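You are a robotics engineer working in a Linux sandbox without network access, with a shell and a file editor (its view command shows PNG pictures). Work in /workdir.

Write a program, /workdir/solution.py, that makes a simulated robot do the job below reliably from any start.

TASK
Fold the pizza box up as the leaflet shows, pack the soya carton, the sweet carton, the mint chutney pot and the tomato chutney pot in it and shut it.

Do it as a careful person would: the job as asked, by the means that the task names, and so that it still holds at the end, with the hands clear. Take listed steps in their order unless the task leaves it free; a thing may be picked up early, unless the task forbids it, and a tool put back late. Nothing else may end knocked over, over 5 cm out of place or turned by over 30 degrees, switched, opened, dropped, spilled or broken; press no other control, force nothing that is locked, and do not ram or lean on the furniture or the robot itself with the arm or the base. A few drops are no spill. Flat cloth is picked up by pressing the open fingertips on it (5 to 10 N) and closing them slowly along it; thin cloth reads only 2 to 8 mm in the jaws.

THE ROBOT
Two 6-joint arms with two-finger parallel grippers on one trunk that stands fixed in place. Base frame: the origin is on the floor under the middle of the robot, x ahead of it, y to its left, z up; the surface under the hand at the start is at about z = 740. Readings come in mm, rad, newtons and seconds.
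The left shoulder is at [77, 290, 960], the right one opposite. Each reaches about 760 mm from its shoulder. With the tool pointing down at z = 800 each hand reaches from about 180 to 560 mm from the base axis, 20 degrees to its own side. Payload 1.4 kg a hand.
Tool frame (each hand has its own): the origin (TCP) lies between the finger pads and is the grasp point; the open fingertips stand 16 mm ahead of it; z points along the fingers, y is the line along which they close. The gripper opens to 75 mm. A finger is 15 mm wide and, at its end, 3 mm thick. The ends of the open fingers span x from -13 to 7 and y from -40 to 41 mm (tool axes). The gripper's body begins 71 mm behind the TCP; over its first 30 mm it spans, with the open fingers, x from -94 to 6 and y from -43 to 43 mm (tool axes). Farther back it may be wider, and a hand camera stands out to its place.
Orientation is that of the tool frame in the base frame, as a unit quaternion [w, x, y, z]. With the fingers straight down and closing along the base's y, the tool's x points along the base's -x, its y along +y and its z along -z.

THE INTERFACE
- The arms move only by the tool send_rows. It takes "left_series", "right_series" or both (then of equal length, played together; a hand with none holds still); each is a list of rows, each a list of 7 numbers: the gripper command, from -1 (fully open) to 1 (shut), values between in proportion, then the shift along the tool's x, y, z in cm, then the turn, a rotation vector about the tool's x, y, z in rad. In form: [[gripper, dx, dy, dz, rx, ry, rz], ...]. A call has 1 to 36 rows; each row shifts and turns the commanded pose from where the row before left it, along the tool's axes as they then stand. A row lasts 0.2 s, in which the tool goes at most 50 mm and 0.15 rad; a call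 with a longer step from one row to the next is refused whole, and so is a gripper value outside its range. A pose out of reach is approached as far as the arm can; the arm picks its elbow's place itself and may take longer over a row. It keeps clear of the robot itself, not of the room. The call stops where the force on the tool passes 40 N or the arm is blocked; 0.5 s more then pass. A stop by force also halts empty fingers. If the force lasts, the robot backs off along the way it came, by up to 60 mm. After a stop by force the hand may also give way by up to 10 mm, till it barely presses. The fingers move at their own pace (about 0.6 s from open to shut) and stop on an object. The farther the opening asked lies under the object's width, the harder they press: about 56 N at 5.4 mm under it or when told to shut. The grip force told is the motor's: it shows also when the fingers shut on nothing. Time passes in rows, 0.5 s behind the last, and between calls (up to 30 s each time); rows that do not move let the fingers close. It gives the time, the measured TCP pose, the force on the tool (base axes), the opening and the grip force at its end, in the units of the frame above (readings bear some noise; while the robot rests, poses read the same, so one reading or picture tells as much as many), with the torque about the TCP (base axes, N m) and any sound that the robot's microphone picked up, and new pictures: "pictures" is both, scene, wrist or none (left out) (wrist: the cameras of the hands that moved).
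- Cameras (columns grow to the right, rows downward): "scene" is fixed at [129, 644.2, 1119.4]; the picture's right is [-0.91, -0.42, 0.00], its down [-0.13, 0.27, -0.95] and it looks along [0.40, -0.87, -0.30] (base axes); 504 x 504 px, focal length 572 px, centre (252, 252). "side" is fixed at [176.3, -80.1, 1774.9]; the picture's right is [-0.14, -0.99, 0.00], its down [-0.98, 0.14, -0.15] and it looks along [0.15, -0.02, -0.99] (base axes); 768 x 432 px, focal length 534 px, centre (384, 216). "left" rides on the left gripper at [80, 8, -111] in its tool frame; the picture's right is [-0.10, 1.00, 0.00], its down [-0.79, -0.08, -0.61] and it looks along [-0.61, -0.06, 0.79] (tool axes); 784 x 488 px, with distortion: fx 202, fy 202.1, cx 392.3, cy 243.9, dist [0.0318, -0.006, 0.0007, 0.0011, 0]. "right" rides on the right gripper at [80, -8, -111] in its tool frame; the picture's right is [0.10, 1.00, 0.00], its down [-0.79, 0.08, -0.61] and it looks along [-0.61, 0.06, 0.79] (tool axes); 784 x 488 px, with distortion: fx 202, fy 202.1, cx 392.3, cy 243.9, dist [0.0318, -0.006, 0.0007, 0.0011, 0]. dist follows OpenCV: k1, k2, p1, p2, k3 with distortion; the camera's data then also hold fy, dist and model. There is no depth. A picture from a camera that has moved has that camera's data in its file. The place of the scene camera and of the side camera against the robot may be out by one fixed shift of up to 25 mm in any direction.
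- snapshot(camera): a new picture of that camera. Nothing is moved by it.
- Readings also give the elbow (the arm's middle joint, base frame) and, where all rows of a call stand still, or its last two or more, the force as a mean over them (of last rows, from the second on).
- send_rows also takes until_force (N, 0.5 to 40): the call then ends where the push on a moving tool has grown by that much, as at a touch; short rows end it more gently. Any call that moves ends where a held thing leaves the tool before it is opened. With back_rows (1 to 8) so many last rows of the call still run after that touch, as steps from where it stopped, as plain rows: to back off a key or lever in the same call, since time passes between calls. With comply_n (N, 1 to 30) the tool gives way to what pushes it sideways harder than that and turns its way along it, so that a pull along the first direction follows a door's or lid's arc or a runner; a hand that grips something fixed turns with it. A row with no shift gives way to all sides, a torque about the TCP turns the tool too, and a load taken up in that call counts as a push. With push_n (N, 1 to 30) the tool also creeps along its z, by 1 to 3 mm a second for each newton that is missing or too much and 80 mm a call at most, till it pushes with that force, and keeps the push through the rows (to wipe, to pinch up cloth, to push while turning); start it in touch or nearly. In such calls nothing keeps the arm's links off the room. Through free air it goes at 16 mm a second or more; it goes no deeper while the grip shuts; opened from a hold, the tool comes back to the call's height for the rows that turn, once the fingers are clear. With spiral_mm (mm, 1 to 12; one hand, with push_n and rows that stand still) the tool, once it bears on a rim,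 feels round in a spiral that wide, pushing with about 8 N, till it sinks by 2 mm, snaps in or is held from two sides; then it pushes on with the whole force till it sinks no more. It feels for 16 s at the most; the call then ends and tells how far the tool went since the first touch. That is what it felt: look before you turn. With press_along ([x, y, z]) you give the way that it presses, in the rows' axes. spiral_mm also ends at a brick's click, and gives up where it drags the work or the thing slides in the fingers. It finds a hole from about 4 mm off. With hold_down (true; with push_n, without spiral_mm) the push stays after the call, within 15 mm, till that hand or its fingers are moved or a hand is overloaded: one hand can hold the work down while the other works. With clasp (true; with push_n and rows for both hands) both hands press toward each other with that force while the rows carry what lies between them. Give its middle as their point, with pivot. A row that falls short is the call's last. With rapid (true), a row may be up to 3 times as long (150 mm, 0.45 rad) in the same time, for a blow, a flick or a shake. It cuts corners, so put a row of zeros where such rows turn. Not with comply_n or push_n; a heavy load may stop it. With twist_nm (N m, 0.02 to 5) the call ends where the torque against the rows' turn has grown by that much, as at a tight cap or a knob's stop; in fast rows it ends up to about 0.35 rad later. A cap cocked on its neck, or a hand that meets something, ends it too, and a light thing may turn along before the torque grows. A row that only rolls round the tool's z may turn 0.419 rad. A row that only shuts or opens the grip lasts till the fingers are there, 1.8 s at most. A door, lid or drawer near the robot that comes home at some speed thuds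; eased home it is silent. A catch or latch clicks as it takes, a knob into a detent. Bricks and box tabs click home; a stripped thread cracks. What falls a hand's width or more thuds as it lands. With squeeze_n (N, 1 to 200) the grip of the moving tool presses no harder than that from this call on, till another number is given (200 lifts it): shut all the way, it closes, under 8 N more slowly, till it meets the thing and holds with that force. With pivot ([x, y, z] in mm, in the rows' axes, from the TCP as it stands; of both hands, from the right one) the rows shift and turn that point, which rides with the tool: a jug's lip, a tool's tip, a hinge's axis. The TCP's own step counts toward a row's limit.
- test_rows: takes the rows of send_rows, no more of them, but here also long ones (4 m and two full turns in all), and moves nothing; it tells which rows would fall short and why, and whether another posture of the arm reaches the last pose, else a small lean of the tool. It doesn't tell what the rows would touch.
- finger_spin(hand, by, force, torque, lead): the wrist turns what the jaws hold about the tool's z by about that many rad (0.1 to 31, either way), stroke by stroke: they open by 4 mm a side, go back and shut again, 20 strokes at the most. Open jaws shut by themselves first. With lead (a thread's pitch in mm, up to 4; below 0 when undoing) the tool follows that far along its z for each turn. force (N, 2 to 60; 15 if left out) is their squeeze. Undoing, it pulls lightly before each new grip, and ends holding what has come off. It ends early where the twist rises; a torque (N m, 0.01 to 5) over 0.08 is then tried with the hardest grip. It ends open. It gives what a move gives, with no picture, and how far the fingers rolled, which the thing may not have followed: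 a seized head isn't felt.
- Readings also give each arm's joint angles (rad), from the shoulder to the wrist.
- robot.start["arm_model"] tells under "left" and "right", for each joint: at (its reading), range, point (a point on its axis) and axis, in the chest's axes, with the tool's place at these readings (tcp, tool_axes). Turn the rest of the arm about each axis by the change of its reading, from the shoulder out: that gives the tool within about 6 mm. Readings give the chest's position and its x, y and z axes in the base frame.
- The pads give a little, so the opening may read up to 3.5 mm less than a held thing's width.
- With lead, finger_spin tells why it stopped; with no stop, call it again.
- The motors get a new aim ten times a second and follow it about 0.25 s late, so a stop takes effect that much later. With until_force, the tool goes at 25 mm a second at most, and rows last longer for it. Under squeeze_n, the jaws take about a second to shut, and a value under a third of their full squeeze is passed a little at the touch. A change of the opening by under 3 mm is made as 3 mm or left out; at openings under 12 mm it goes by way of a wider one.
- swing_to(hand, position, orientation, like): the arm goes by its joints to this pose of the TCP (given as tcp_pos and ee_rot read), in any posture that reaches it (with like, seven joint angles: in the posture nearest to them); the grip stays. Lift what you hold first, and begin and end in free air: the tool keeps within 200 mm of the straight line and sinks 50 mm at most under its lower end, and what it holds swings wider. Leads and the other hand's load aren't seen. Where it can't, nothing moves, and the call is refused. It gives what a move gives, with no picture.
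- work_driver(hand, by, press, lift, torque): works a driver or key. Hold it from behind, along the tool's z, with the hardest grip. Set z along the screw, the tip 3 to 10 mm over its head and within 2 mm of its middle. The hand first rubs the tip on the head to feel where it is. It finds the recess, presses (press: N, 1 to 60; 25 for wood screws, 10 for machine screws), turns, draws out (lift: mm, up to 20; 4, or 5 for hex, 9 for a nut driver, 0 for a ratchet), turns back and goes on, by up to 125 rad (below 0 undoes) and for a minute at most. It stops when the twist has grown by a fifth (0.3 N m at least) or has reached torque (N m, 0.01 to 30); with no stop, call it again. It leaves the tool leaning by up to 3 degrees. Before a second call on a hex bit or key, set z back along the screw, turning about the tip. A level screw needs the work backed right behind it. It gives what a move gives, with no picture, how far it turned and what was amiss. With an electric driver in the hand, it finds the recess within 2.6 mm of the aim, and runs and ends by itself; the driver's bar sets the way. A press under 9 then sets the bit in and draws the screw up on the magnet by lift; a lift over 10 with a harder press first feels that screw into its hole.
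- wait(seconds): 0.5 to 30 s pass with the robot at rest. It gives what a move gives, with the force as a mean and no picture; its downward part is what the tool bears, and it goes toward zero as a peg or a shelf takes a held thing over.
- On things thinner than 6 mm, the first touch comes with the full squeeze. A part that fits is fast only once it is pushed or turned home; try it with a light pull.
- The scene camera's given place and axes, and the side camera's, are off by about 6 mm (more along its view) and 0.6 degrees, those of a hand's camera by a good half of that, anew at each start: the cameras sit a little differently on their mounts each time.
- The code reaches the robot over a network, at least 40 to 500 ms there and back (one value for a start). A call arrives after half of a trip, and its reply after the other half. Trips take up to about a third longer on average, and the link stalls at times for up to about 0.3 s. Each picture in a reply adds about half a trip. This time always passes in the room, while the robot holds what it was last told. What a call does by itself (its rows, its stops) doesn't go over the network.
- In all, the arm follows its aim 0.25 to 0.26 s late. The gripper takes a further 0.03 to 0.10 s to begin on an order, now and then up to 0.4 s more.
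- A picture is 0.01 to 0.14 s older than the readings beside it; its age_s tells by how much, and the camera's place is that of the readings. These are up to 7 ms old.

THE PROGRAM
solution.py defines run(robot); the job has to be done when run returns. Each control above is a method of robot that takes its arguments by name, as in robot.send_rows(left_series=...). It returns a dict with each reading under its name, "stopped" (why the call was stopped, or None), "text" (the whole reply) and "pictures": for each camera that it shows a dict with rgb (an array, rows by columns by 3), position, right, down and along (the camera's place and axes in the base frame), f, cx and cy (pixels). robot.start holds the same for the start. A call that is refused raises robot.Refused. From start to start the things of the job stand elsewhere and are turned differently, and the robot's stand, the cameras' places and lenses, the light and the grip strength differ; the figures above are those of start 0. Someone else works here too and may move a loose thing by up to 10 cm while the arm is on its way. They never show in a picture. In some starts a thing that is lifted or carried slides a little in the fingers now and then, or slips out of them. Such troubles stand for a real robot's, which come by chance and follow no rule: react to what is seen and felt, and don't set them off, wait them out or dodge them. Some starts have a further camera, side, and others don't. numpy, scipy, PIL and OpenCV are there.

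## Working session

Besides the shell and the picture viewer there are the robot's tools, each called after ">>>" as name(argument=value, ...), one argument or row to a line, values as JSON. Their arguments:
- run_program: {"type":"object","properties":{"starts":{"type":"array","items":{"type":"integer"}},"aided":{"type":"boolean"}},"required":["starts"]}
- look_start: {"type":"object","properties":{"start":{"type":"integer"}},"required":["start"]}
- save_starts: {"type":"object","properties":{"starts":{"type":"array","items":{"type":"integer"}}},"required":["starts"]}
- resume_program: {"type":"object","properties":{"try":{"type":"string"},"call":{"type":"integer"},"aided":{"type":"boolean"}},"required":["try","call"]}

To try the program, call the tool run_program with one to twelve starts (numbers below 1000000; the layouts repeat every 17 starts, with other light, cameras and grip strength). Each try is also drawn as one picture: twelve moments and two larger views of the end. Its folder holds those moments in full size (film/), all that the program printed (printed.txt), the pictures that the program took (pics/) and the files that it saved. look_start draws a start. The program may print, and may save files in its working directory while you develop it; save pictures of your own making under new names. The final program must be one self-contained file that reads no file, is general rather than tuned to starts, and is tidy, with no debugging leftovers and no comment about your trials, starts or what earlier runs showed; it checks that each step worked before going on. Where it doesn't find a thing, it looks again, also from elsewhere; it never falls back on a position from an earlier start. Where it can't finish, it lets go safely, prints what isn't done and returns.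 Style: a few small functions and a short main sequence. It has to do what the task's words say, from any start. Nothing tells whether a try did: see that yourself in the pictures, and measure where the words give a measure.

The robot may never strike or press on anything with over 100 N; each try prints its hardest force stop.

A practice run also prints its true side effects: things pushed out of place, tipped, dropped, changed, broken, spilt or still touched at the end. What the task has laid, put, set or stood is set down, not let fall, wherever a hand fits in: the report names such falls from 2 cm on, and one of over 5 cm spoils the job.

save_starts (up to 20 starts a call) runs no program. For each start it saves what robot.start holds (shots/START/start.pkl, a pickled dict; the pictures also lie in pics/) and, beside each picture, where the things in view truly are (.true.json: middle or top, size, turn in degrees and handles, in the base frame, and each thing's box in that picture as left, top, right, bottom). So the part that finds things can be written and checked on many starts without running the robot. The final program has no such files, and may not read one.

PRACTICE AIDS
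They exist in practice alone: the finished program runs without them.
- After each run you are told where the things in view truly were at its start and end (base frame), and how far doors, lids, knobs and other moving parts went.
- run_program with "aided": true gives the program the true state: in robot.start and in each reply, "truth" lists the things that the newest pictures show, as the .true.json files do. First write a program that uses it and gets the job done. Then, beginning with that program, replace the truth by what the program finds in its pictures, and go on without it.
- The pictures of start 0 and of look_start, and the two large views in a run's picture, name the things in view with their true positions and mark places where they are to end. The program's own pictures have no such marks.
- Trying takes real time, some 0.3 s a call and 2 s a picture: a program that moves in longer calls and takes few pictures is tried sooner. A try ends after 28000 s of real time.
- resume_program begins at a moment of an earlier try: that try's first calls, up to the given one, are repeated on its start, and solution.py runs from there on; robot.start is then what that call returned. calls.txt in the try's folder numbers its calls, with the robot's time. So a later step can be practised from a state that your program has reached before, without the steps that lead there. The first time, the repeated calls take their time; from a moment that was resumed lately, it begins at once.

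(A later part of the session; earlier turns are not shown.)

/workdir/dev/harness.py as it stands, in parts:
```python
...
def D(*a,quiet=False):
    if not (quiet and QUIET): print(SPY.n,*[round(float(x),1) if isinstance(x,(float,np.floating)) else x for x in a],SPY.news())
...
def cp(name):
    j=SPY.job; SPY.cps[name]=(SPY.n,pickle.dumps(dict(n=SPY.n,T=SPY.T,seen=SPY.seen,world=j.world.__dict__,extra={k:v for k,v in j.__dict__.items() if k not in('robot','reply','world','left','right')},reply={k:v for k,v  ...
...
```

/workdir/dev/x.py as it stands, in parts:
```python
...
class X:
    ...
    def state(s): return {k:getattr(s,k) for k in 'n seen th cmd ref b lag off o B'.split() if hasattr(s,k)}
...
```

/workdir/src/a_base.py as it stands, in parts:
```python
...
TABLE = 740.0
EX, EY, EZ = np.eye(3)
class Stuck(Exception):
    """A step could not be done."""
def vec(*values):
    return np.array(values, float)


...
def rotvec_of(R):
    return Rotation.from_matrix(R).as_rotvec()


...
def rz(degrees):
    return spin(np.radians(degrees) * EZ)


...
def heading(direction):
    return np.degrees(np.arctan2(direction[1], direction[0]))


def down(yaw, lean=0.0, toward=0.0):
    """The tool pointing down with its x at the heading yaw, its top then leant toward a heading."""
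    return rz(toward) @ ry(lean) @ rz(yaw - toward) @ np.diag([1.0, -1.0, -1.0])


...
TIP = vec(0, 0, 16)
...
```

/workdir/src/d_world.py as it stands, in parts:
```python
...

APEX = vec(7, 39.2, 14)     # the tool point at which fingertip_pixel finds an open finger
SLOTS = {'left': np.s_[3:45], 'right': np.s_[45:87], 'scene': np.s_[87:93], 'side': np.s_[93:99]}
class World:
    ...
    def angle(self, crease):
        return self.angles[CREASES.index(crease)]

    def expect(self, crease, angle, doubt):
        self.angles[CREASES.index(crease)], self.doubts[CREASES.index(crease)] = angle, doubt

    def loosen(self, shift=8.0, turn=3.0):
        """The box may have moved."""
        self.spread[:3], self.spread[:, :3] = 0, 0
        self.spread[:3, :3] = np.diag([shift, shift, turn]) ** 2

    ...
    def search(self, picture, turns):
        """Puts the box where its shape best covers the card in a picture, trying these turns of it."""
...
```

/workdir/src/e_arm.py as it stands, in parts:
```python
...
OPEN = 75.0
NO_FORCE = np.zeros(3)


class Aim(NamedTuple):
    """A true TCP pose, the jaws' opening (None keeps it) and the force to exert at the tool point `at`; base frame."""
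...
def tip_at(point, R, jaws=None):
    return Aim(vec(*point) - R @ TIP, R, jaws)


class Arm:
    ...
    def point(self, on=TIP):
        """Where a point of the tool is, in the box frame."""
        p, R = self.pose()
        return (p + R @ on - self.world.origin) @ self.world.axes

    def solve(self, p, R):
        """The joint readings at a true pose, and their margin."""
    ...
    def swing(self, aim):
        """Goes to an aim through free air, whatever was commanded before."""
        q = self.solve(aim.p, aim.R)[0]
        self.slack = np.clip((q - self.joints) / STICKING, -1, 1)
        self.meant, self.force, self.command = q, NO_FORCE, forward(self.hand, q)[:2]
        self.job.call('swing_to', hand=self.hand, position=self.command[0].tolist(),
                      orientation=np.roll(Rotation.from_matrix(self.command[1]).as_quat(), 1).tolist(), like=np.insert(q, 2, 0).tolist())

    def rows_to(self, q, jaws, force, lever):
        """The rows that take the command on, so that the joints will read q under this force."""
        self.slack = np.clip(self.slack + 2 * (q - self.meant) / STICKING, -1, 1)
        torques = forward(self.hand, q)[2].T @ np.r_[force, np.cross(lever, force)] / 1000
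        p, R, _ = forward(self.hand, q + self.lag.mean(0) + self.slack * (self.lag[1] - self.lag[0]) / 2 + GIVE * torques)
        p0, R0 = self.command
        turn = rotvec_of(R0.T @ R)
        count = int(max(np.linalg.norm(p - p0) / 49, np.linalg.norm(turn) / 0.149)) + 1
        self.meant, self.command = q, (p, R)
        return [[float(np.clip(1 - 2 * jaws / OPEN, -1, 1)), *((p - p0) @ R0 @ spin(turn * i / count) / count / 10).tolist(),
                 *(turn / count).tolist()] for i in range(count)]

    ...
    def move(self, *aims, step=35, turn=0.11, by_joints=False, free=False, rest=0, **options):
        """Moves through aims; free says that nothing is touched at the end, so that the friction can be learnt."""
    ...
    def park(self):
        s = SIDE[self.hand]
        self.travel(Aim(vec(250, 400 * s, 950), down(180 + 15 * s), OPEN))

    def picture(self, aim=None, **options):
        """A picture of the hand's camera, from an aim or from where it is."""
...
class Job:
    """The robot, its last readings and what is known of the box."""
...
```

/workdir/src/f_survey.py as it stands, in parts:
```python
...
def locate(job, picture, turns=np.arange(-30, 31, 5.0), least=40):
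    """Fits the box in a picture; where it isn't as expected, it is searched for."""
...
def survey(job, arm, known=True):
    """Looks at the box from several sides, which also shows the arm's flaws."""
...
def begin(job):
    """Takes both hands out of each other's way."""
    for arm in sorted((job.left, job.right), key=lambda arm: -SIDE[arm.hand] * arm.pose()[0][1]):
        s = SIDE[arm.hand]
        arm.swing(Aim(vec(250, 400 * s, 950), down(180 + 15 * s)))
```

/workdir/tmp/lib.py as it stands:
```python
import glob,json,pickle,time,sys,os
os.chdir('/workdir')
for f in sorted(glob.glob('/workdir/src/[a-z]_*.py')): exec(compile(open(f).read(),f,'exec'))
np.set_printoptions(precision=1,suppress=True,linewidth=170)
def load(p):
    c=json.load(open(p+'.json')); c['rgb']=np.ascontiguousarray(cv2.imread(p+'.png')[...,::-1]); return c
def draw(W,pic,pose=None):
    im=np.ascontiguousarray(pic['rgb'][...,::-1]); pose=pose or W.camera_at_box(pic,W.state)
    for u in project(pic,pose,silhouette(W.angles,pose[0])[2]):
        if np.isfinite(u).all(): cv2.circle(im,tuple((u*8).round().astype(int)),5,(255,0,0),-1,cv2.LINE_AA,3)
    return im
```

>>> run_program(
  starts=[13],
  aided=true,
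)

```text
start 13: the program ran to its end; ended at 120 s after 73 calls; force stops 0; side effects: none; picture: runs/034_start13/film.png
truly, at the start (base frame, mm): pizza box middle [392.0, -180.0, 741.0], turned -172.0 degrees; soya carton middle [381.0, 186.0, 764.0], turned -101.0 degrees; pizza box inside top [393.0, -182.0, 743.0], turned -172.0 degrees; sweet carton middle [459.0, 171.0, 760.0], turned -101.0 degrees; mint chutney pot middle [231.0, 216.0, 763.0], turned -101.0 degrees; tomato chutney pot middle [305.0, 201.0, 763.0], turned -101.0 degrees; snack board middle [344.0, 194.0, 744.0], turned -101.0 degrees; pizza box right front ear middle [266.0, -79.0, 741.0], turned to -0.0 degrees (shut 90.0, open 0.0); pizza box right side middle [282.0, -195.0, 741.0], turned to 0.0 degrees (shut 90.0, open 0.0); pizza box inner wall middle [369.0, -9.0, 741.0], turned to 0.0 degrees (shut 90.0, open 0.0); pizza box front wall middle [376.0, -64.0, 741.0], turned to -0.0 degrees (shut 90.0, open 0.0); pizza box wall top middle [373.0, -36.0, 741.0], turned to -0.0 degrees (shut 90.0, open 0.0); pizza box right back ear middle [298.0, -310.0, 741.0], turned to 0.0 degrees (shut 90.0, open 0.0); pizza box left front ear middle [487.0, -48.0, 741.0], turned to -0.0 degrees (shut 90.0, open 0.0); pizza box back wall middle [408.0, -296.0, 741.0], turned to -0.0 degrees (shut 90.0, open 0.0); pizza box left side middle [503.0, -165.0, 741.0], turned to 0.0 degrees (shut 90.0, open 0.0)
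truly, at the end (base frame, mm): pizza box middle [392.0, -180.0, 742.0], turned -172.0 degrees; soya carton middle [381.0, 186.0, 764.0], turned -101.0 degrees; pizza box inside top [393.0, -182.0, 743.0], turned -172.0 degrees; sweet carton middle [459.0, 171.0, 760.0], turned -101.0 degrees; mint chutney pot middle [231.0, 216.0, 763.0], turned -101.0 degrees; tomato chutney pot middle [305.0, 201.0, 763.0], turned -101.0 degrees; pizza box right lid wing middle [324.0, -423.0, 742.0], turned to 0.0 degrees (shut 90.0, open 0.0); pizza box right back ear middle [298.0, -310.0, 742.0], turned to -0.0 degrees (shut 90.0, open 0.0); pizza box lid middle [424.0, -406.0, 742.0], turned to 0.0 degrees (shut 90.0, open 0.0); pizza box back wall middle [408.0, -296.0, 742.0], turned to -0.0 degrees (shut 90.0, open 0.0); pizza box lid flap middle [438.0, -512.0, 742.0], turned to -0.0 degrees (shut 90.0, open 0.0); pizza box right side middle [282.0, -195.0, 742.0], turned to -0.0 degrees (shut 90.0, open 0.0); snack board middle [344.0, 194.0, 744.0], turned -101.0 degrees; pizza box left lid wing middle [525.0, -396.0, 742.0], turned to -0.0 degrees (shut 90.0, open 0.0); pizza box left back ear middle [519.0, -280.0, 742.0], turned to 0.0 degrees (shut 90.0, open 0.0); pizza box right front ear middle [266.0, -79.0, 742.0], turned to -0.0 degrees (shut 90.0, open 0.0)
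truly, parts that move: pizza box right front ear turns from 90 (shut) to 0 (open) degrees: -0 at the start, -0 to -0 on the way, -0 at the end; pizza box right side turns from 90 (shut) to 0 (open) degrees: 0 at the start, 0 to 0 on the way, -0 at the end; pizza box inner wall turns from 90 (shut) to 0 (open) degrees: 0 at the start, 0 to 0 on the way, 0 at the end; pizza box front wall turns from 90 (shut) to 0 (open) degrees: -0 at the start, -0 to -0 on the way, -0 at the end; pizza box wall top turns from 90 (shut) to 0 (open) degrees: -0 at the start, -0 to -0 on the way, 0 at the end; pizza box right back ear turns from 90 (shut) to 0 (open) degrees: 0 at the start, 0 to 0 on the way, -0 at the end; pizza box left front ear turns from 90 (shut) to 0 (open) degrees: -0 at the start, -0 to -0 on the way, 0 at the end; pizza box back wall turns from 90 (shut) to 0 (open) degrees: -0 at the start, -0 to -0 on the way, -0 at the end
```

```bash
cd /workdir; ./pr
```

```text
runs/034_start13
8 view 222 [ 389.3 -175.5  189.7]  box(392,-180,0,188,0)
8 view 189 [ 385.7 -176.7  188.5] 
8 view 115 [ 385.5 -173.   187.9] 
8 view 165 [ 384.2 -176.2  187.6] 
8 view 164 [ 382.4 -178.4  187.4] 
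8 view 133 [ 384.2 -180.7  187.2] 
15 view 237 [ 384.4 -180.7  187.3] 
15 view 224 [ 384.7 -182.2  187.2] 
15 view 208 [ 385.3 -182.3  186.9] 
15 view 135 [ 385.1 -181.8  186.9] 
15 view 230 [ 385.  -181.3  186.9] 
15 view 234 [ 384.8 -181.1  186.9] 
left [-1.3  3.7  0.1]
right [-0.4 -2.3 -2.5]
34 right [10.6  9.2  7.6  5.7  4.6  3.6  1.7  1.7  1.7  1.7  1.7  1.7  1.7] 
53 right [11.1  8.2  5.7  3.2  3.7  3.5  3.6  3.4  3.2  3.1  3.   2.9  2.8] 
72 left [12.1  7.8  5.8  5.3  2.9  1.3  1.3  1.3  1.3  1.3  1.3  1.3  1.3] 
73 end t=120 
```

```bash
cd /workdir; sed -i 's/APEX = vec(7, 39.2, 14) /APEX = vec(7, 39.2, 12.5)/' src/d_world.py; cat > src/g_fold.py <<'E'
# ---------------------------------------------------------------- creasing with one hand

PRESS = 28.0


class Fold:
    """One hand across a level crease: the inner finger holds the card down, the outer one drives the panel.

    Places are (u, z): u runs outward from the crease. A positive lean tips the hand inward and raises the outer finger.
    """

    def __init__(self, arm, crease, point, out, length):
        self.arm, self.job, self.crease, self.length = arm, arm.job, crease, length
        self.origin, self.out = vec(*point, 0), rz(out) @ EX
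        self.yaw = min((out + 90, out - 90), key=lambda yaw: abs(arm.solve(*self.job.aim(self.origin, down(yaw))[:2])[0][5]))
        self.sense = 1 if self.yaw > out else -1

    def finger(self, which, width):
        """The tip of the outer (1) or inner (-1) finger, in the tool frame."""
        return TIP + which * self.sense * width / 2 * EY

    def place(self, which):
        tip = self.arm.point(self.finger(which, self.arm.width)) - self.origin
        return vec(tip @ self.out, tip[2])

    def aim(self, which, place, lean, width, jaws=None, press=0.0, drag=0.0, loaded=None):
        """The aim that has one fingertip at a place while the jaws are that wide."""
        return self.job.aim(self.origin + place[0] * self.out + place[1] * EZ, down(self.yaw, -lean, heading(self.out)), jaws,
                            drag * self.out - press * EZ, self.finger(which, width), self.finger(loaded or which, width))

    def say(self, tag):  #dev
        D(tag, self.place(-1), self.place(1), 'w', self.arm.width, round(self.arm.grip))  #dev

    def hover(self, u):
        """Looks at the box from over the crease."""
        self.job.world.loosen()
        if not locate(self.job, self.arm.picture(self.aim(1, (u, 90), 0, OPEN, OPEN), height=TABLE + 110)):
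            raise Stuck('the box is out of sight')
        D('hover', sum(self.job.world.support.values()), self.job.world.state[:3], self.job.world.angle(self.crease))  #dev

    def bite(self):
        """Catches the edge of the flat panel with the outer finger and plants the inner one; returns where that stands."""
        arm, outer = self.arm, vec(self.length + 7, 0)
        arm.move(self.aim(1, outer + (0, 6), -4.5, OPEN), step=15, free=True)
        arm.move(self.aim(1, outer - (0, 4), -4.5, OPEN), step=3)
        self.say('touch')  #dev
        goal = self.length - 4
        for _ in range(3):
            arm.move(self.aim(1, (goal, -2.5), -4.5, OPEN), step=4)
            self.say('slide')  #dev
            outer[0] = self.place(1)[0]
            if outer[0] < self.length - 2:
                break
            goal -= outer[0] - self.length + 5
        arm.move(self.aim(1, outer, -4, OPEN, press=PRESS))
        arm.move(self.aim(1, outer, 1, 67, 57, press=PRESS, loaded=-1), turn=0.011, squeeze_n=9)
        self.say('bite')  #dev
        return outer - (arm.width, -3) if arm.grip > 3 else None

    def first_lift(self, foot):
        arm = self.arm
        arm.move(self.aim(-1, foot, 2, arm.width, arm.width - 6, PRESS), squeeze_n=17)
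        arm.move(self.aim(-1, foot, 20, arm.width, arm.width - 6, PRESS), turn=0.04)
        self.say('first')  #dev

    def stroke(self, foot, lean, squeeze=14):
        """Takes the sprung-back panel's edge anew and leans over with it."""
        arm = self.arm
        arm.move(self.aim(-1, foot, 12, OPEN, OPEN, PRESS), turn=0.06)
        arm.move(self.aim(-1, foot, 2, OPEN, OPEN, PRESS), turn=0.06)
        self.say('back')  #dev
        arm.move(self.aim(-1, foot, 2, 68, 0, PRESS), squeeze_n=squeeze)
        self.follow(foot, 2)
        arm.move(self.aim(-1, foot, lean, arm.width - 5, 0, PRESS), turn=0.05)
        self.say('lean')  #dev
        self.follow(foot, lean)

    def follow(self, foot, lean):
        """Keeps the planted finger in its place till the closing jaws stand."""
        for _ in range(10):
            width = self.arm.width
            self.arm.move(self.aim(-1, foot, lean, width, press=PRESS))
            self.say('close')  #dev
            if self.arm.width > width - 1:
                break

    def leave(self, foot, lean):
        arm = self.arm
        arm.move(self.aim(-1, foot, lean / 2, OPEN, OPEN, PRESS), turn=0.05, step=6)
        arm.move(self.aim(-1, foot + (0, 8), 0, OPEN), self.aim(-1, (foot[0], self.length + 15), 0, OPEN), step=15, free=True)
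        self.say('left')  #dev


E
cat > dev/x1.py <<'E'
def experiment(j):
    begin(j); survey(j,j.right,False); j.right.park(); survey(j,j.left); j.left.park(); cp('cal')
    for s,m in ((1,'+'),(-1,'-')):
        f=Fold(j.right,'side'+m,(86.5*s,10),90-90*s,50); f.hover(57); foot=f.bite()
        f.first_lift(foot)
        for i in range(4):
            f.stroke(foot,33)
            if j.right.width<30: break
        f.leave(foot,33); j.world.expect(f.crease,60,15); f.hover(30); cp('up'+m)
E
./mk x1
```

```text
(no output)
```

>>> run_program(
  starts=[13],
  aided=true,
)

```text
start 13: the program ran to its end; ended at 64 s after 24 calls; force stops 0; side effects: snack box right side is still touched; picture: runs/035_start13/film.png
truly, at the start (base frame, mm): pizza box middle [392.0, -180.0, 741.0], turned -172.0 degrees; soya carton middle [381.0, 186.0, 764.0], turned -101.0 degrees; pizza box inside top [393.0, -182.0, 743.0], turned -172.0 degrees; sweet carton middle [459.0, 171.0, 760.0], turned -101.0 degrees; mint chutney pot middle [231.0, 216.0, 763.0], turned -101.0 degrees; tomato chutney pot middle [305.0, 201.0, 763.0], turned -101.0 degrees; snack board middle [344.0, 194.0, 744.0], turned -101.0 degrees; pizza box right front ear middle [266.0, -79.0, 741.0], turned to -0.0 degrees (shut 90.0, open 0.0); pizza box right side middle [282.0, -195.0, 741.0], turned to 0.0 degrees (shut 90.0, open 0.0); pizza box inner wall middle [369.0, -9.0, 741.0], turned to 0.0 degrees (shut 90.0, open 0.0); pizza box front wall middle [376.0, -64.0, 741.0], turned to -0.0 degrees (shut 90.0, open 0.0); pizza box wall top middle [373.0, -36.0, 741.0], turned to -0.0 degrees (shut 90.0, open 0.0); pizza box right back ear middle [298.0, -310.0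, 741.0], turned to 0.0 degrees (shut 90.0, open 0.0); pizza box left front ear middle [487.0, -48.0, 741.0], turned to -0.0 degrees (shut 90.0, open 0.0); pizza box back wall middle [408.0, -296.0, 741.0], turned to -0.0 degrees (shut 90.0, open 0.0); pizza box left side middle [503.0, -165.0, 741.0], turned to 0.0 degrees (shut 90.0, open 0.0)
truly, at the end (base frame, mm): pizza box middle [396.0, -181.0, 742.0], turned -172.0 degrees; soya carton middle [381.0, 186.0, 764.0], turned -101.0 degrees; pizza box inside top [396.0, -182.0, 743.0], turned -172.0 degrees; sweet carton middle [459.0, 171.0, 760.0], turned -101.0 degrees; mint chutney pot middle [231.0, 216.0, 763.0], turned -101.0 degrees; tomato chutney pot middle [305.0, 201.0, 763.0], turned -101.0 degrees; pizza box right side middle [285.0, -195.0, 742.0], turned to 0.0 degrees (shut 90.0, open 0.0); pizza box right back ear middle [301.0, -310.0, 742.0], turned to 0.0 degrees (shut 90.0, open 0.0); pizza box right front ear middle [270.0, -79.0, 742.0], turned to 0.0 degrees (shut 90.0, open 0.0); pizza box back wall middle [411.0, -296.0, 742.0], turned to 0.0 degrees (shut 90.0, open 0.0); pizza box front wall middle [381.0, -65.0, 742.0], turned to 0.0 degrees (shut 90.0, open 0.0); pizza box wall top middle [377.0, -37.0, 742.0], turned to -0.0 degrees (shut 90.0, open 0.0); pizza box inner wall middle [373.0, -9.0, 742.0], turned to -0.0 degrees (shut 90.0, open 0.0); pizza box left side middle [507.0, -166.0, 742.0], turned to 0.0 degrees (shut 90.0, open 0.0); pizza box right lid wing middle [326.0, -424.0, 742.0], turned to 0.0 degrees (shut 90.0, open 0.0); pizza box left back ear middle [522.0, -281.0, 742.0], turned to 0.0 degrees (shut 90.0, open 0.0)
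truly, parts that move: pizza box right front ear turns from 90 (shut) to 0 (open) degrees: -0 at the start, -0 to -0 on the way, 0 at the end; pizza box right side turns from 90 (shut) to 0 (open) degrees: 0 at the start, 0 to 0 on the way, 0 at the end; pizza box inner wall turns from 90 (shut) to 0 (open) degrees: 0 at the start, 0 to 0 on the way, -0 at the end; pizza box front wall turns from 90 (shut) to 0 (open) degrees: -0 at the start, -0 to -0 on the way, 0 at the end; pizza box wall top turns from 90 (shut) to 0 (open) degrees: -0 at the start, -0 to -0 on the way, -0 at the end; pizza box right back ear turns from 90 (shut) to 0 (open) degrees: 0 at the start, 0 to 0 on the way, 0 at the end; pizza box left front ear turns from 90 (shut) to 0 (open) degrees: -0 at the start, -0 to -0 on the way, -0 at the end; pizza box back wall turns from 90 (shut) to 0 (open) degrees: -0 at the start, -0 to -0 on the way, 0 at the end
```

```bash
cd /workdir; ./pr
```

```text
runs/035_start13
17 hover 143 [ 385.2 -182.1  187. ] -0.0  box(392,-180,0,188,0)
19 touch [-17.2   5.1] [57.7 -0.9] w 75.1 0 
20 slide [-20.6   2.5] [54.4 -0.8] w 75.1 0 
21 slide [-29.3   2.4] [45.7 -0.9] w 75.1 0  box(396,-181,1,188,0)
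  ## 23 right hand out of reach, approached as far as the arm can : row 2 (row 2: the arm would meet the robot's body; short by 7.0 mm and 0.035 rad)
^^^
  File "solution.py", line 842, in experiment
    f=Fold(j.right,'side'+m,(86.5*s,10),90-90*s,50); f.hover(57); foot=f.bite()
                                                                       ~~~~~~^^
  File "solution.py", line 728, in bite
    arm.move(self.aim(1, outer, 1, 67, 57, press=PRESS, loaded=-1), turn=0.011, squeeze_n=9)
    ~~~~~~~~^^^^^^^^^^^^^^^^^^^^^^^^^^^^^^^^^^^^^^^^^^^^^^^^^^^^^^^^^^^^^^^^^^^^^^^^^^^^^^^^
  File "solution.py", line 573, in move
    raise Stuck(f'the {self.hand} hand was stopped: {reply["stopped"]}')
<run_path>.Stuck: the right hand was stopped: None
24 end t=64 
```

```bash
cd /workdir; cat > dev/x2.py <<'E'
import re
def run(robot):
    j=Job(robot); begin(j); a=j.right; a.swing(tip_at((330,-220,880),down(190))); p0,R0=a.command; first=True
    for y in (-200,-330,-70):
      for yaw in (98,278,188):
        o=[]
        for lean in (0,30):
          for z in (705,740,780):
            R=down(yaw,lean,8); w=[(p0,R0),tip_at((380,y,850),R)[:2],tip_at((380,y,z),R)[:2]]+[tip_at((x,y,z),R)[:2] for x in np.arange(330,160,-5.)]
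            rows=[[-1.,*((b[0]-a_[0])@a_[1]/10).tolist(),*rotvec_of(a_[1].T@b[1]).tolist()] for a_,b in zip(w,w[1:])]
            r=robot.test_rows(right_series=rows); t=r['text']
            if first: print(t[:600]); first=False
            m=re.search(r'row (\d+): ([^;]*)',t); o.append(f"{330-5*(int(m[1])-3)}{m[2][-6:]}" if m else '-')
        print(y,yaw,o)
E
./mk x2
```

```text
(no output)
```

>>> run_program(
  starts=[13],
)

```text
start 13: the program ran to its end; ended at 21 s after 57 calls; force stops 0; side effects: none; picture: runs/036_start13/film.png
truly, at the start (base frame, mm): pizza box middle [392.0, -180.0, 741.0], turned -172.0 degrees; soya carton middle [381.0, 186.0, 764.0], turned -101.0 degrees; pizza box inside top [393.0, -182.0, 743.0], turned -172.0 degrees; sweet carton middle [459.0, 171.0, 760.0], turned -101.0 degrees; mint chutney pot middle [231.0, 216.0, 763.0], turned -101.0 degrees; tomato chutney pot middle [305.0, 201.0, 763.0], turned -101.0 degrees; snack board middle [344.0, 194.0, 744.0], turned -101.0 degrees; pizza box right front ear middle [266.0, -79.0, 741.0], turned to -0.0 degrees (shut 90.0, open 0.0); pizza box right side middle [282.0, -195.0, 741.0], turned to 0.0 degrees (shut 90.0, open 0.0); pizza box inner wall middle [369.0, -9.0, 741.0], turned to 0.0 degrees (shut 90.0, open 0.0); pizza box front wall middle [376.0, -64.0, 741.0], turned to -0.0 degrees (shut 90.0, open 0.0); pizza box wall top middle [373.0, -36.0, 741.0], turned to -0.0 degrees (shut 90.0, open 0.0); pizza box right back ear middle [298.0, -310.0, 741.0], turned to 0.0 degrees (shut 90.0, open 0.0); pizza box left front ear middle [487.0, -48.0, 741.0], turned to -0.0 degrees (shut 90.0, open 0.0); pizza box back wall middle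 [408.0, -296.0, 741.0], turned to -0.0 degrees (shut 90.0, open 0.0); pizza box left side middle [503.0, -165.0, 741.0], turned to 0.0 degrees (shut 90.0, open 0.0)
truly, at the end (base frame, mm): pizza box middle [392.0, -180.0, 741.0], turned -172.0 degrees; soya carton middle [381.0, 186.0, 764.0], turned -101.0 degrees; pizza box inside top [393.0, -182.0, 743.0], turned -172.0 degrees; sweet carton middle [459.0, 171.0, 760.0], turned -101.0 degrees; mint chutney pot middle [231.0, 216.0, 763.0], turned -101.0 degrees; tomato chutney pot middle [305.0, 201.0, 763.0], turned -101.0 degrees; pizza box right side middle [282.0, -195.0, 741.0], turned to 0.0 degrees (shut 90.0, open 0.0); pizza box right back ear middle [298.0, -310.0, 741.0], turned to 0.0 degrees (shut 90.0, open 0.0); pizza box back wall middle [408.0, -296.0, 741.0], turned to -0.0 degrees (shut 90.0, open 0.0); pizza box right front ear middle [266.0, -79.0, 741.0], turned to -0.0 degrees (shut 90.0, open 0.0); pizza box front wall middle [376.0, -64.0, 741.0], turned to -0.0 degrees (shut 90.0, open 0.0); pizza box left side middle [503.0, -165.0, 741.0], turned to 0.0 degrees (shut 90.0, open 0.0); pizza box wall top middle [373.0, -36.0, 741.0], turned to -0.0 degrees (shut 90.0, open 0.0); pizza box right lid wing middle [324.0, -423.0, 741.0], turned to 0.0 degrees (shut 90.0, open 0.0); pizza box left back ear middle [519.0, -280.0, 741.0], turned to 0.0 degrees (shut 90.0, open 0.0); pizza box lid middle [424.0, -406.0, 741.0], turned to 0.0 degrees (shut 90.0, open 0.0)
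truly, parts that move: pizza box right front ear turns from 90 (shut) to 0 (open) degrees: -0 at the start, -0 to -0 on the way, -0 at the end; pizza box right side turns from 90 (shut) to 0 (open) degrees: 0 at the start, 0 to 0 on the way, 0 at the end; pizza box inner wall turns from 90 (shut) to 0 (open) degrees: 0 at the start, 0 to 0 on the way, 0 at the end; pizza box front wall turns from 90 (shut) to 0 (open) degrees: -0 at the start, -0 to -0 on the way, -0 at the end; pizza box wall top turns from 90 (shut) to 0 (open) degrees: -0 at the start, -0 to -0 on the way, -0 at the end; pizza box right back ear turns from 90 (shut) to 0 (open) degrees: 0 at the start, 0 to 0 on the way, 0 at the end; pizza box left front ear turns from 90 (shut) to 0 (open) degrees: -0 at the start, -0 to -0 on the way, -0 at the end; pizza box back wall turns from 90 (shut) to 0 (open) degrees: -0 at the start, -0 to -0 on the way, -0 at the end
right hand would fall short: row 28, 29, 30, 31, 32, 33, 34, 35, 36 (row 28: the arm would meet the robot's body; short by 3.0 mm and 0.0 rad; no clear posture reaches the last pose from here)
-200 98 ['205s body', '225s body', '225s body', '340ulder)', '340ulder)', '340ulder)']
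-200 278 ['215s body', '235s body', '235s body', '340ulder)', '340ulder)', '340ulder)']
-200 188 ['260s body', '190s body', '175s body', '340ulder)', '340ulder)', '340ulder)']
-330 98 ['205s body', '225s body', '225s body', '340ulder)', '340ulder)', '340ulder)']
-330 278 ['215s body', '235s body', '235s body', '190s body', '190s body', '195s body']
-330 188 ['260s body', '200s body', '175s body', '340ulder)', '340ulder)', '340ulder)']
-70 98 ['300ulder)', '300ulder)', '300ulder)', '340ulder)', '340ulder)', '340ulder)']
-70 278 ['215s body', '235s body', '235s body', '340ulder)', '340ulder)', '340ulder)']
-70 188 ['260s body', '175s body', '175s body', '340ulder)', '340ulder)', '340ulder)']
```

```bash
cd /workdir; ./pr
```

```text
runs/036_start13
right hand would fall short: row 28, 29, 30, 31, 32, 33, 34, 35, 36 (row 28: the arm would meet the robot's body; short by 3.0 mm and 0.0 rad; no clear posture reaches the last pose from here)
-200 98 ['205s body', '225s body', '225s body', '340ulder)', '340ulder)', '340ulder)']
-200 278 ['215s body', '235s body', '235s body', '340ulder)', '340ulder)', '340ulder)']
-200 188 ['260s body', '190s body', '175s body', '340ulder)', '340ulder)', '340ulder)']
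-330 98 ['205s body', '225s body', '225s body', '340ulder)', '340ulder)', '340ulder)']
-330 278 ['215s body', '235s body', '235s body', '190s body', '190s body', '195s body']
-330 188 ['260s body', '200s body', '175s body', '340ulder)', '340ulder)', '340ulder)']
-70 98 ['300ulder)', '300ulder)', '300ulder)', '340ulder)', '340ulder)', '340ulder)']
-70 278 ['215s body', '235s body', '235s body', '340ulder)', '340ulder)', '340ulder)']
-70 188 ['260s body', '175s body', '175s body', '340ulder)', '340ulder)', '340ulder)']
```

```bash
cd /workdir; cat >> tmp/lib.py <<'E'
def D(*a,**k): pass
def check_hands(*a): pass
class Mock:
    def __init__(s,r): s.start=r
def restore(run,name):
    d=glob.glob(f'runs/{run:03d}_*')[0]; st=pickle.loads(pickle.load(open(d+'/cps.pkl','rb'))[name][1]); j=Job(Mock(st['reply'])); j.world.__dict__.update(st['world']); j.__dict__.update(st['extra'])
    for a in(j.left,j.right): a.__dict__.update(st['arms'][a.hand])
    return j
E
cat > tmp/t3.py <<'E'
exec(open('/workdir/tmp/lib.py').read())
j=restore(35,'cal'); a=j.right; f=Fold(a,'side+',(86.5,10),0,50); print(f.yaw)
for A in (f.aim(1,(46,0),-4,75),f.aim(1,(46,0),-4,75,press=28),f.aim(1,(46,0),1,67,press=28,loaded=-1),f.aim(-1,(-20,3),33,67,press=28)):
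    q=a.solve(A.p,A.R)[0]; a.command=A[:2]; a.rows_to(q,0,A.force,A.R@A.at); print(A.p,a.command[0],np.round(a.command[1][:,2]*57),np.round(a.command[1][:,0]*57))
L=pickle.load(open('runs/035_start13/log.pkl','rb'))
for l in L[-5:]: print(l['n'],l['r']['right_tcp_pos'],l['r']['right_force'],l['r']['right_elbow'])
E
python3 tmp/t3.py
```

```text
90
[ 289.2 -203.   758.6] [ 295.1 -198.6  758.2] [  5.  -0. -57.] [ 11. -56.   1.]
[ 289.2 -203.   758.6] [ 273.4 -192.6  731.3] [  0.   3. -57.] [ 10. -56.  -3.]
[ 286.7 -203.3  755.4] [ 231.  -205.4  727.3] [-15.   2. -55.] [  9. -56.  -4.]
[ 299.4 -201.8  774.7] [ 343.  -171.8  703.3] [-21.   4. -53.] [ 13. -55.  -9.]
20 [292.6, -200.5, 758.5] [-4.1, -0.1, 2.4] [154.0, -237.0, 1207.0]
21 [301.4, -200.2, 758.4] [-3.3, 0.5, 3.0] [159.0, -236.1, 1205.1]
22 [297.2, -197.0, 757.4] [4.1, -0.6, 25.2] [155.0, -236.0, 1207.0]
23 [293.0, -197.4, 755.4] [5.5, 0.2, 22.5] [158.0, -235.1, 1205.1]
24 [299.7, -198.0, 758.3] [1.4, 1.6, 3.0] [156.8, -237.2, 1206.1]
```

```bash
cd /workdir; python3 - <<'E'
s=open('src/e_arm.py').read()
s=s.replace("""        p0, R0 = self.command
        turn = rotvec_of""","""        corners = p + (HAND_CORNERS + np.sign(HAND_CORNERS) * jaws / 2 * EY) @ R.T
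        p = p + max([0, *(SHELF[0] - corners[corners[:, 2] < SHELF[1], 0])]) * EX
        p0, R0 = self.command
        turn = rotvec_of""")
s=s.replace("""NO_FORCE = np.zeros(3)
""","""NO_FORCE = np.zeros(3)
SHELF = (192, 865)          # the robot's own shelf ends before this x and below this z; no command may enter it
HAND_CORNERS = vec((7, 26, -55), (7, -26, -55), (-99, 15, -65), (-99, -15, -65), (103, 0, -118))    # with the jaws shut
""")
open('src/e_arm.py','w').write(s)
s=open('dev/x1.py').read().replace("begin(j); survey(j,j.right,False); j.right.park(); survey(j,j.left); j.left.park(); cp('cal')","pass")
open('dev/x2.py','w').write(s)
E
./mk x2 35 cal
```

```text
035_start13 16
```

>>> resume_program(
  try="035_start13",
  call=16,
  aided=true,
)

```text
start 13: the program ran to its end; ended at 167 s after 64 calls; force stops 0; side effects: none; picture: runs/037_start13/film.png
truly, at the start (base frame, mm): pizza box middle [392.0, -180.0, 741.0], turned -172.0 degrees; soya carton middle [381.0, 186.0, 764.0], turned -101.0 degrees; pizza box inside top [393.0, -182.0, 743.0], turned -172.0 degrees; sweet carton middle [459.0, 171.0, 760.0], turned -101.0 degrees; mint chutney pot middle [231.0, 216.0, 763.0], turned -101.0 degrees; tomato chutney pot middle [305.0, 201.0, 763.0], turned -101.0 degrees; snack board middle [344.0, 194.0, 744.0], turned -101.0 degrees; pizza box right front ear middle [266.0, -79.0, 741.0], turned to -0.0 degrees (shut 90.0, open 0.0); pizza box right side middle [282.0, -195.0, 741.0], turned to 0.0 degrees (shut 90.0, open 0.0); pizza box inner wall middle [369.0, -9.0, 741.0], turned to 0.0 degrees (shut 90.0, open 0.0); pizza box front wall middle [376.0, -64.0, 741.0], turned to -0.0 degrees (shut 90.0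, open 0.0); pizza box wall top middle [373.0, -36.0, 741.0], turned to -0.0 degrees (shut 90.0, open 0.0); pizza box right back ear middle [298.0, -310.0, 741.0], turned to 0.0 degrees (shut 90.0, open 0.0); pizza box left front ear middle [487.0, -48.0, 741.0], turned to -0.0 degrees (shut 90.0, open 0.0); pizza box back wall middle [408.0, -296.0, 741.0], turned to -0.0 degrees (shut 90.0, open 0.0); pizza box left side middle [503.0, -165.0, 741.0], turned to 0.0 degrees (shut 90.0, open 0.0)
truly, at the end (base frame, mm): pizza box middle [370.0, -183.0, 742.0], turned -170.0 degrees; soya carton middle [381.0, 186.0, 764.0], turned -101.0 degrees; pizza box inside top [370.0, -185.0, 743.0], turned -170.0 degrees; sweet carton middle [459.0, 171.0, 760.0], turned -101.0 degrees; mint chutney pot middle [231.0, 216.0, 763.0], turned -101.0 degrees; tomato chutney pot middle [305.0, 201.0, 763.0], turned -101.0 degrees; pizza box left side middle [479.0, -164.0, 748.0], turned to 15.7 degrees (shut 90.0, open 0.0); pizza box left back ear middle [499.0, -279.0, 748.0], turned to 0.0 degrees (shut 90.0, open 0.0); pizza box left front ear middle [459.0, -49.0, 748.0], turned to 0.0 degrees (shut 90.0, open 0.0); pizza box back wall middle [390.0, -298.0, 741.0], turned to -0.0 degrees (shut 90.0, open 0.0); pizza box front wall middle [351.0, -68.0, 742.0], turned to 0.1 degrees (shut 90.0, open 0.0); pizza box wall top middle [346.0, -40.0, 742.0], turned to -0.0 degrees (shut 90.0, open 0.0); pizza box inner wall middle [341.0, -12.0, 742.0], turned to -0.0 degrees (shut 90.0, open 0.0); pizza box right side middle [260.0, -202.0, 742.0], turned to 0.1 degrees (shut 90.0, open 0.0); towel middle [648.0, -314.0, 763.0], its own corners [[707.0, -332.0, 741.0], [678.0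, -409.0, 741.0], [678.0, -398.0, 750.0], [682.0, -198.0, 741.0]], 23% lying open; pizza box left lid wing middle [509.0, -394.0, 742.0], turned to 0.1 degrees (shut 90.0, open 0.0)
truly, parts that move: pizza box right front ear turns from 90 (shut) to 0 (open) degrees: -0 at the start, -0 to 0.1 on the way, 0.1 at the end; pizza box right side turns from 90 (shut) to 0 (open) degrees: 0 at the start, 0 to 0.1 on the way, 0.1 at the end; pizza box inner wall turns from 90 (shut) to 0 (open) degrees: 0 at the start, 0 to 0 on the way, -0 at the end; pizza box front wall turns from 90 (shut) to 0 (open) degrees: -0 at the start, -0 to 0.1 on the way, 0.1 at the end; pizza box wall top turns from 90 (shut) to 0 (open) degrees: -0 at the start, -0 to -0 on the way, -0 at the end; pizza box right back ear turns from 90 (shut) to 0 (open) degrees: 0 at the start, 0 to 0.1 on the way, 0.1 at the end; pizza box left front ear turns from 90 (shut) to 0 (open) degrees: -0 at the start, -0 to -0 on the way, 0 at the end; pizza box back wall turns from 90 (shut) to 0 (open) degrees: -0 at the start, -0 to 0.1 on the way, -0 at the end
```

```bash
cd /workdir; ./pr
```

```text
runs/037_start13
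17 hover 142 [ 385.4 -182.9  187.1] -0.0  box(392,-180,0,188,0)
19 touch [-17.    4.6] [57.9 -1. ] w 75.1 0 
20 slide [-20.5   2.2] [54.5 -1.1] w 75.1 0 
21 slide [-29.5   2.3] [45.5 -0.8] w 75.1 0  box(396,-181,0,188,0)
23 bite [-17.5  -4. ] [40.6 -2.3] w 58.1 4 
25 first [-24.4  -0. ] [20.6 13.6] w 47.0 0 
27 back [-18.8  -0.6] [55.4  5.9] w 74.5 0 
29 close [-11.3  -2.3] [33.3 -1.1] w 44.6 0  box(392,-180,0,188,0)
30 close [-11.1  -1.2] [21.  -0.4] w 32.1 0 
31 close [-10.5  -1.1] [ 6.  -0.8] w 16.5 1 
32 close [-9.1 -1.1] [-9.1 -1.1] w 0.0 0  box(390,-179,0,188,0)
33 close [-10.6  -0.6] [-10.6  -0.6] w 0.0 0 
34 lean [-17.2  -1.2] [-17.2  -1.2] w 0.0 0 
35 close [-17.2  -0.8] [-17.2  -0.8] w 0.0 0 
37 left [-12.9  65. ] [62.2 64.6] w 75.1 0 
38 hover 124 [ 382.  -181.3  187.1] 37.0 
39 hover 112 [ 378.9 -181.3  187.1] -0.0 
41 touch [-15.3  12.6] [59.4  7.6] w 74.8 0 
42 slide [-15.9  11.1] [58.9  8.3] w 74.8 0 
43 slide [-21.5  10.7] [53.3 10.4] w 74.8 0  box(387,-180,0,188,0)
44 slide [-29.  10.] [45.8  9.8] w 74.8 0  box(381,-181,0,189,0)
46 bite [-30.1   3.1] [39.6  2.6] w 69.7 11  side-=4
48 first [-34.5  -2.7] [25.1 15.8] w 62.4 0  side-=9 box(378,-182,0,189,0)
50 back [-29.6   1. ] [45.2  2.2] w 74.8 0 
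52 close [-27.9   3.6] [37.6  5.3] w 65.6 14  side-=11
53 lean [-33.5  -5. ] [15.4 23.7] w 56.7 5  side-=50
54 close [-27.1  -5.4] [13.8 19.4] w 47.8 6  side-=41 box(371,-183,0,190,0)
55 close [-26.1  -5.1] [12.8 19.3] w 45.9 15 
56 close [-26.2  -5.2] [12.7 19.2] w 45.9 15 
58 back [-17.6   2. ] [57.1  6.1] w 74.8 0  side-=13
60 close [-16.2   4. ] [29.6  5.8] w 45.9 13  side-=12
61 close [-17.6   2.6] [28.2  5.4] w 45.9 14  side-=14
62 lean [-26.2  -4.7] [12.5 19.5] w 45.6 12  side-=43
63 close [-26.4  -4.8] [12.4 19.3] w 45.6 13 
65 back [-18.   1.] [56.7  5.4] w 74.8 0  side-=13
67 close [-16.7   3.7] [28.8  6.4] w 45.6 13 
68 close [-16.9   3.4] [28.6  6.3] w 45.6 12 
69 lean [-26.2  -4.4] [12.4 19.9] w 45.6 12  side-=43
70 close [-26.6  -5. ] [12.  19.3] w 45.6 13 
72 back [-17.9   2. ] [56.8  6.2] w 74.8 0  side-=13
74 close [-16.6   4.1] [28.9  6.4] w 45.6 10 
75 close [-17.4   3.1] [28.2  6. ] w 45.6 9  side-=14
76 lean [-26.4  -5.1] [12.5 19.3] w 45.9 10  side-=43
77 close [-26.4  -4.7] [12.4 19.4] w 45.6 9 
79 left [-25.3  64.8] [49.8 64.3] w 75.1 0  side-=16
80 hover 105 [ 370.3 -186.6  188.6] 42.0 
80 end t=167 
```

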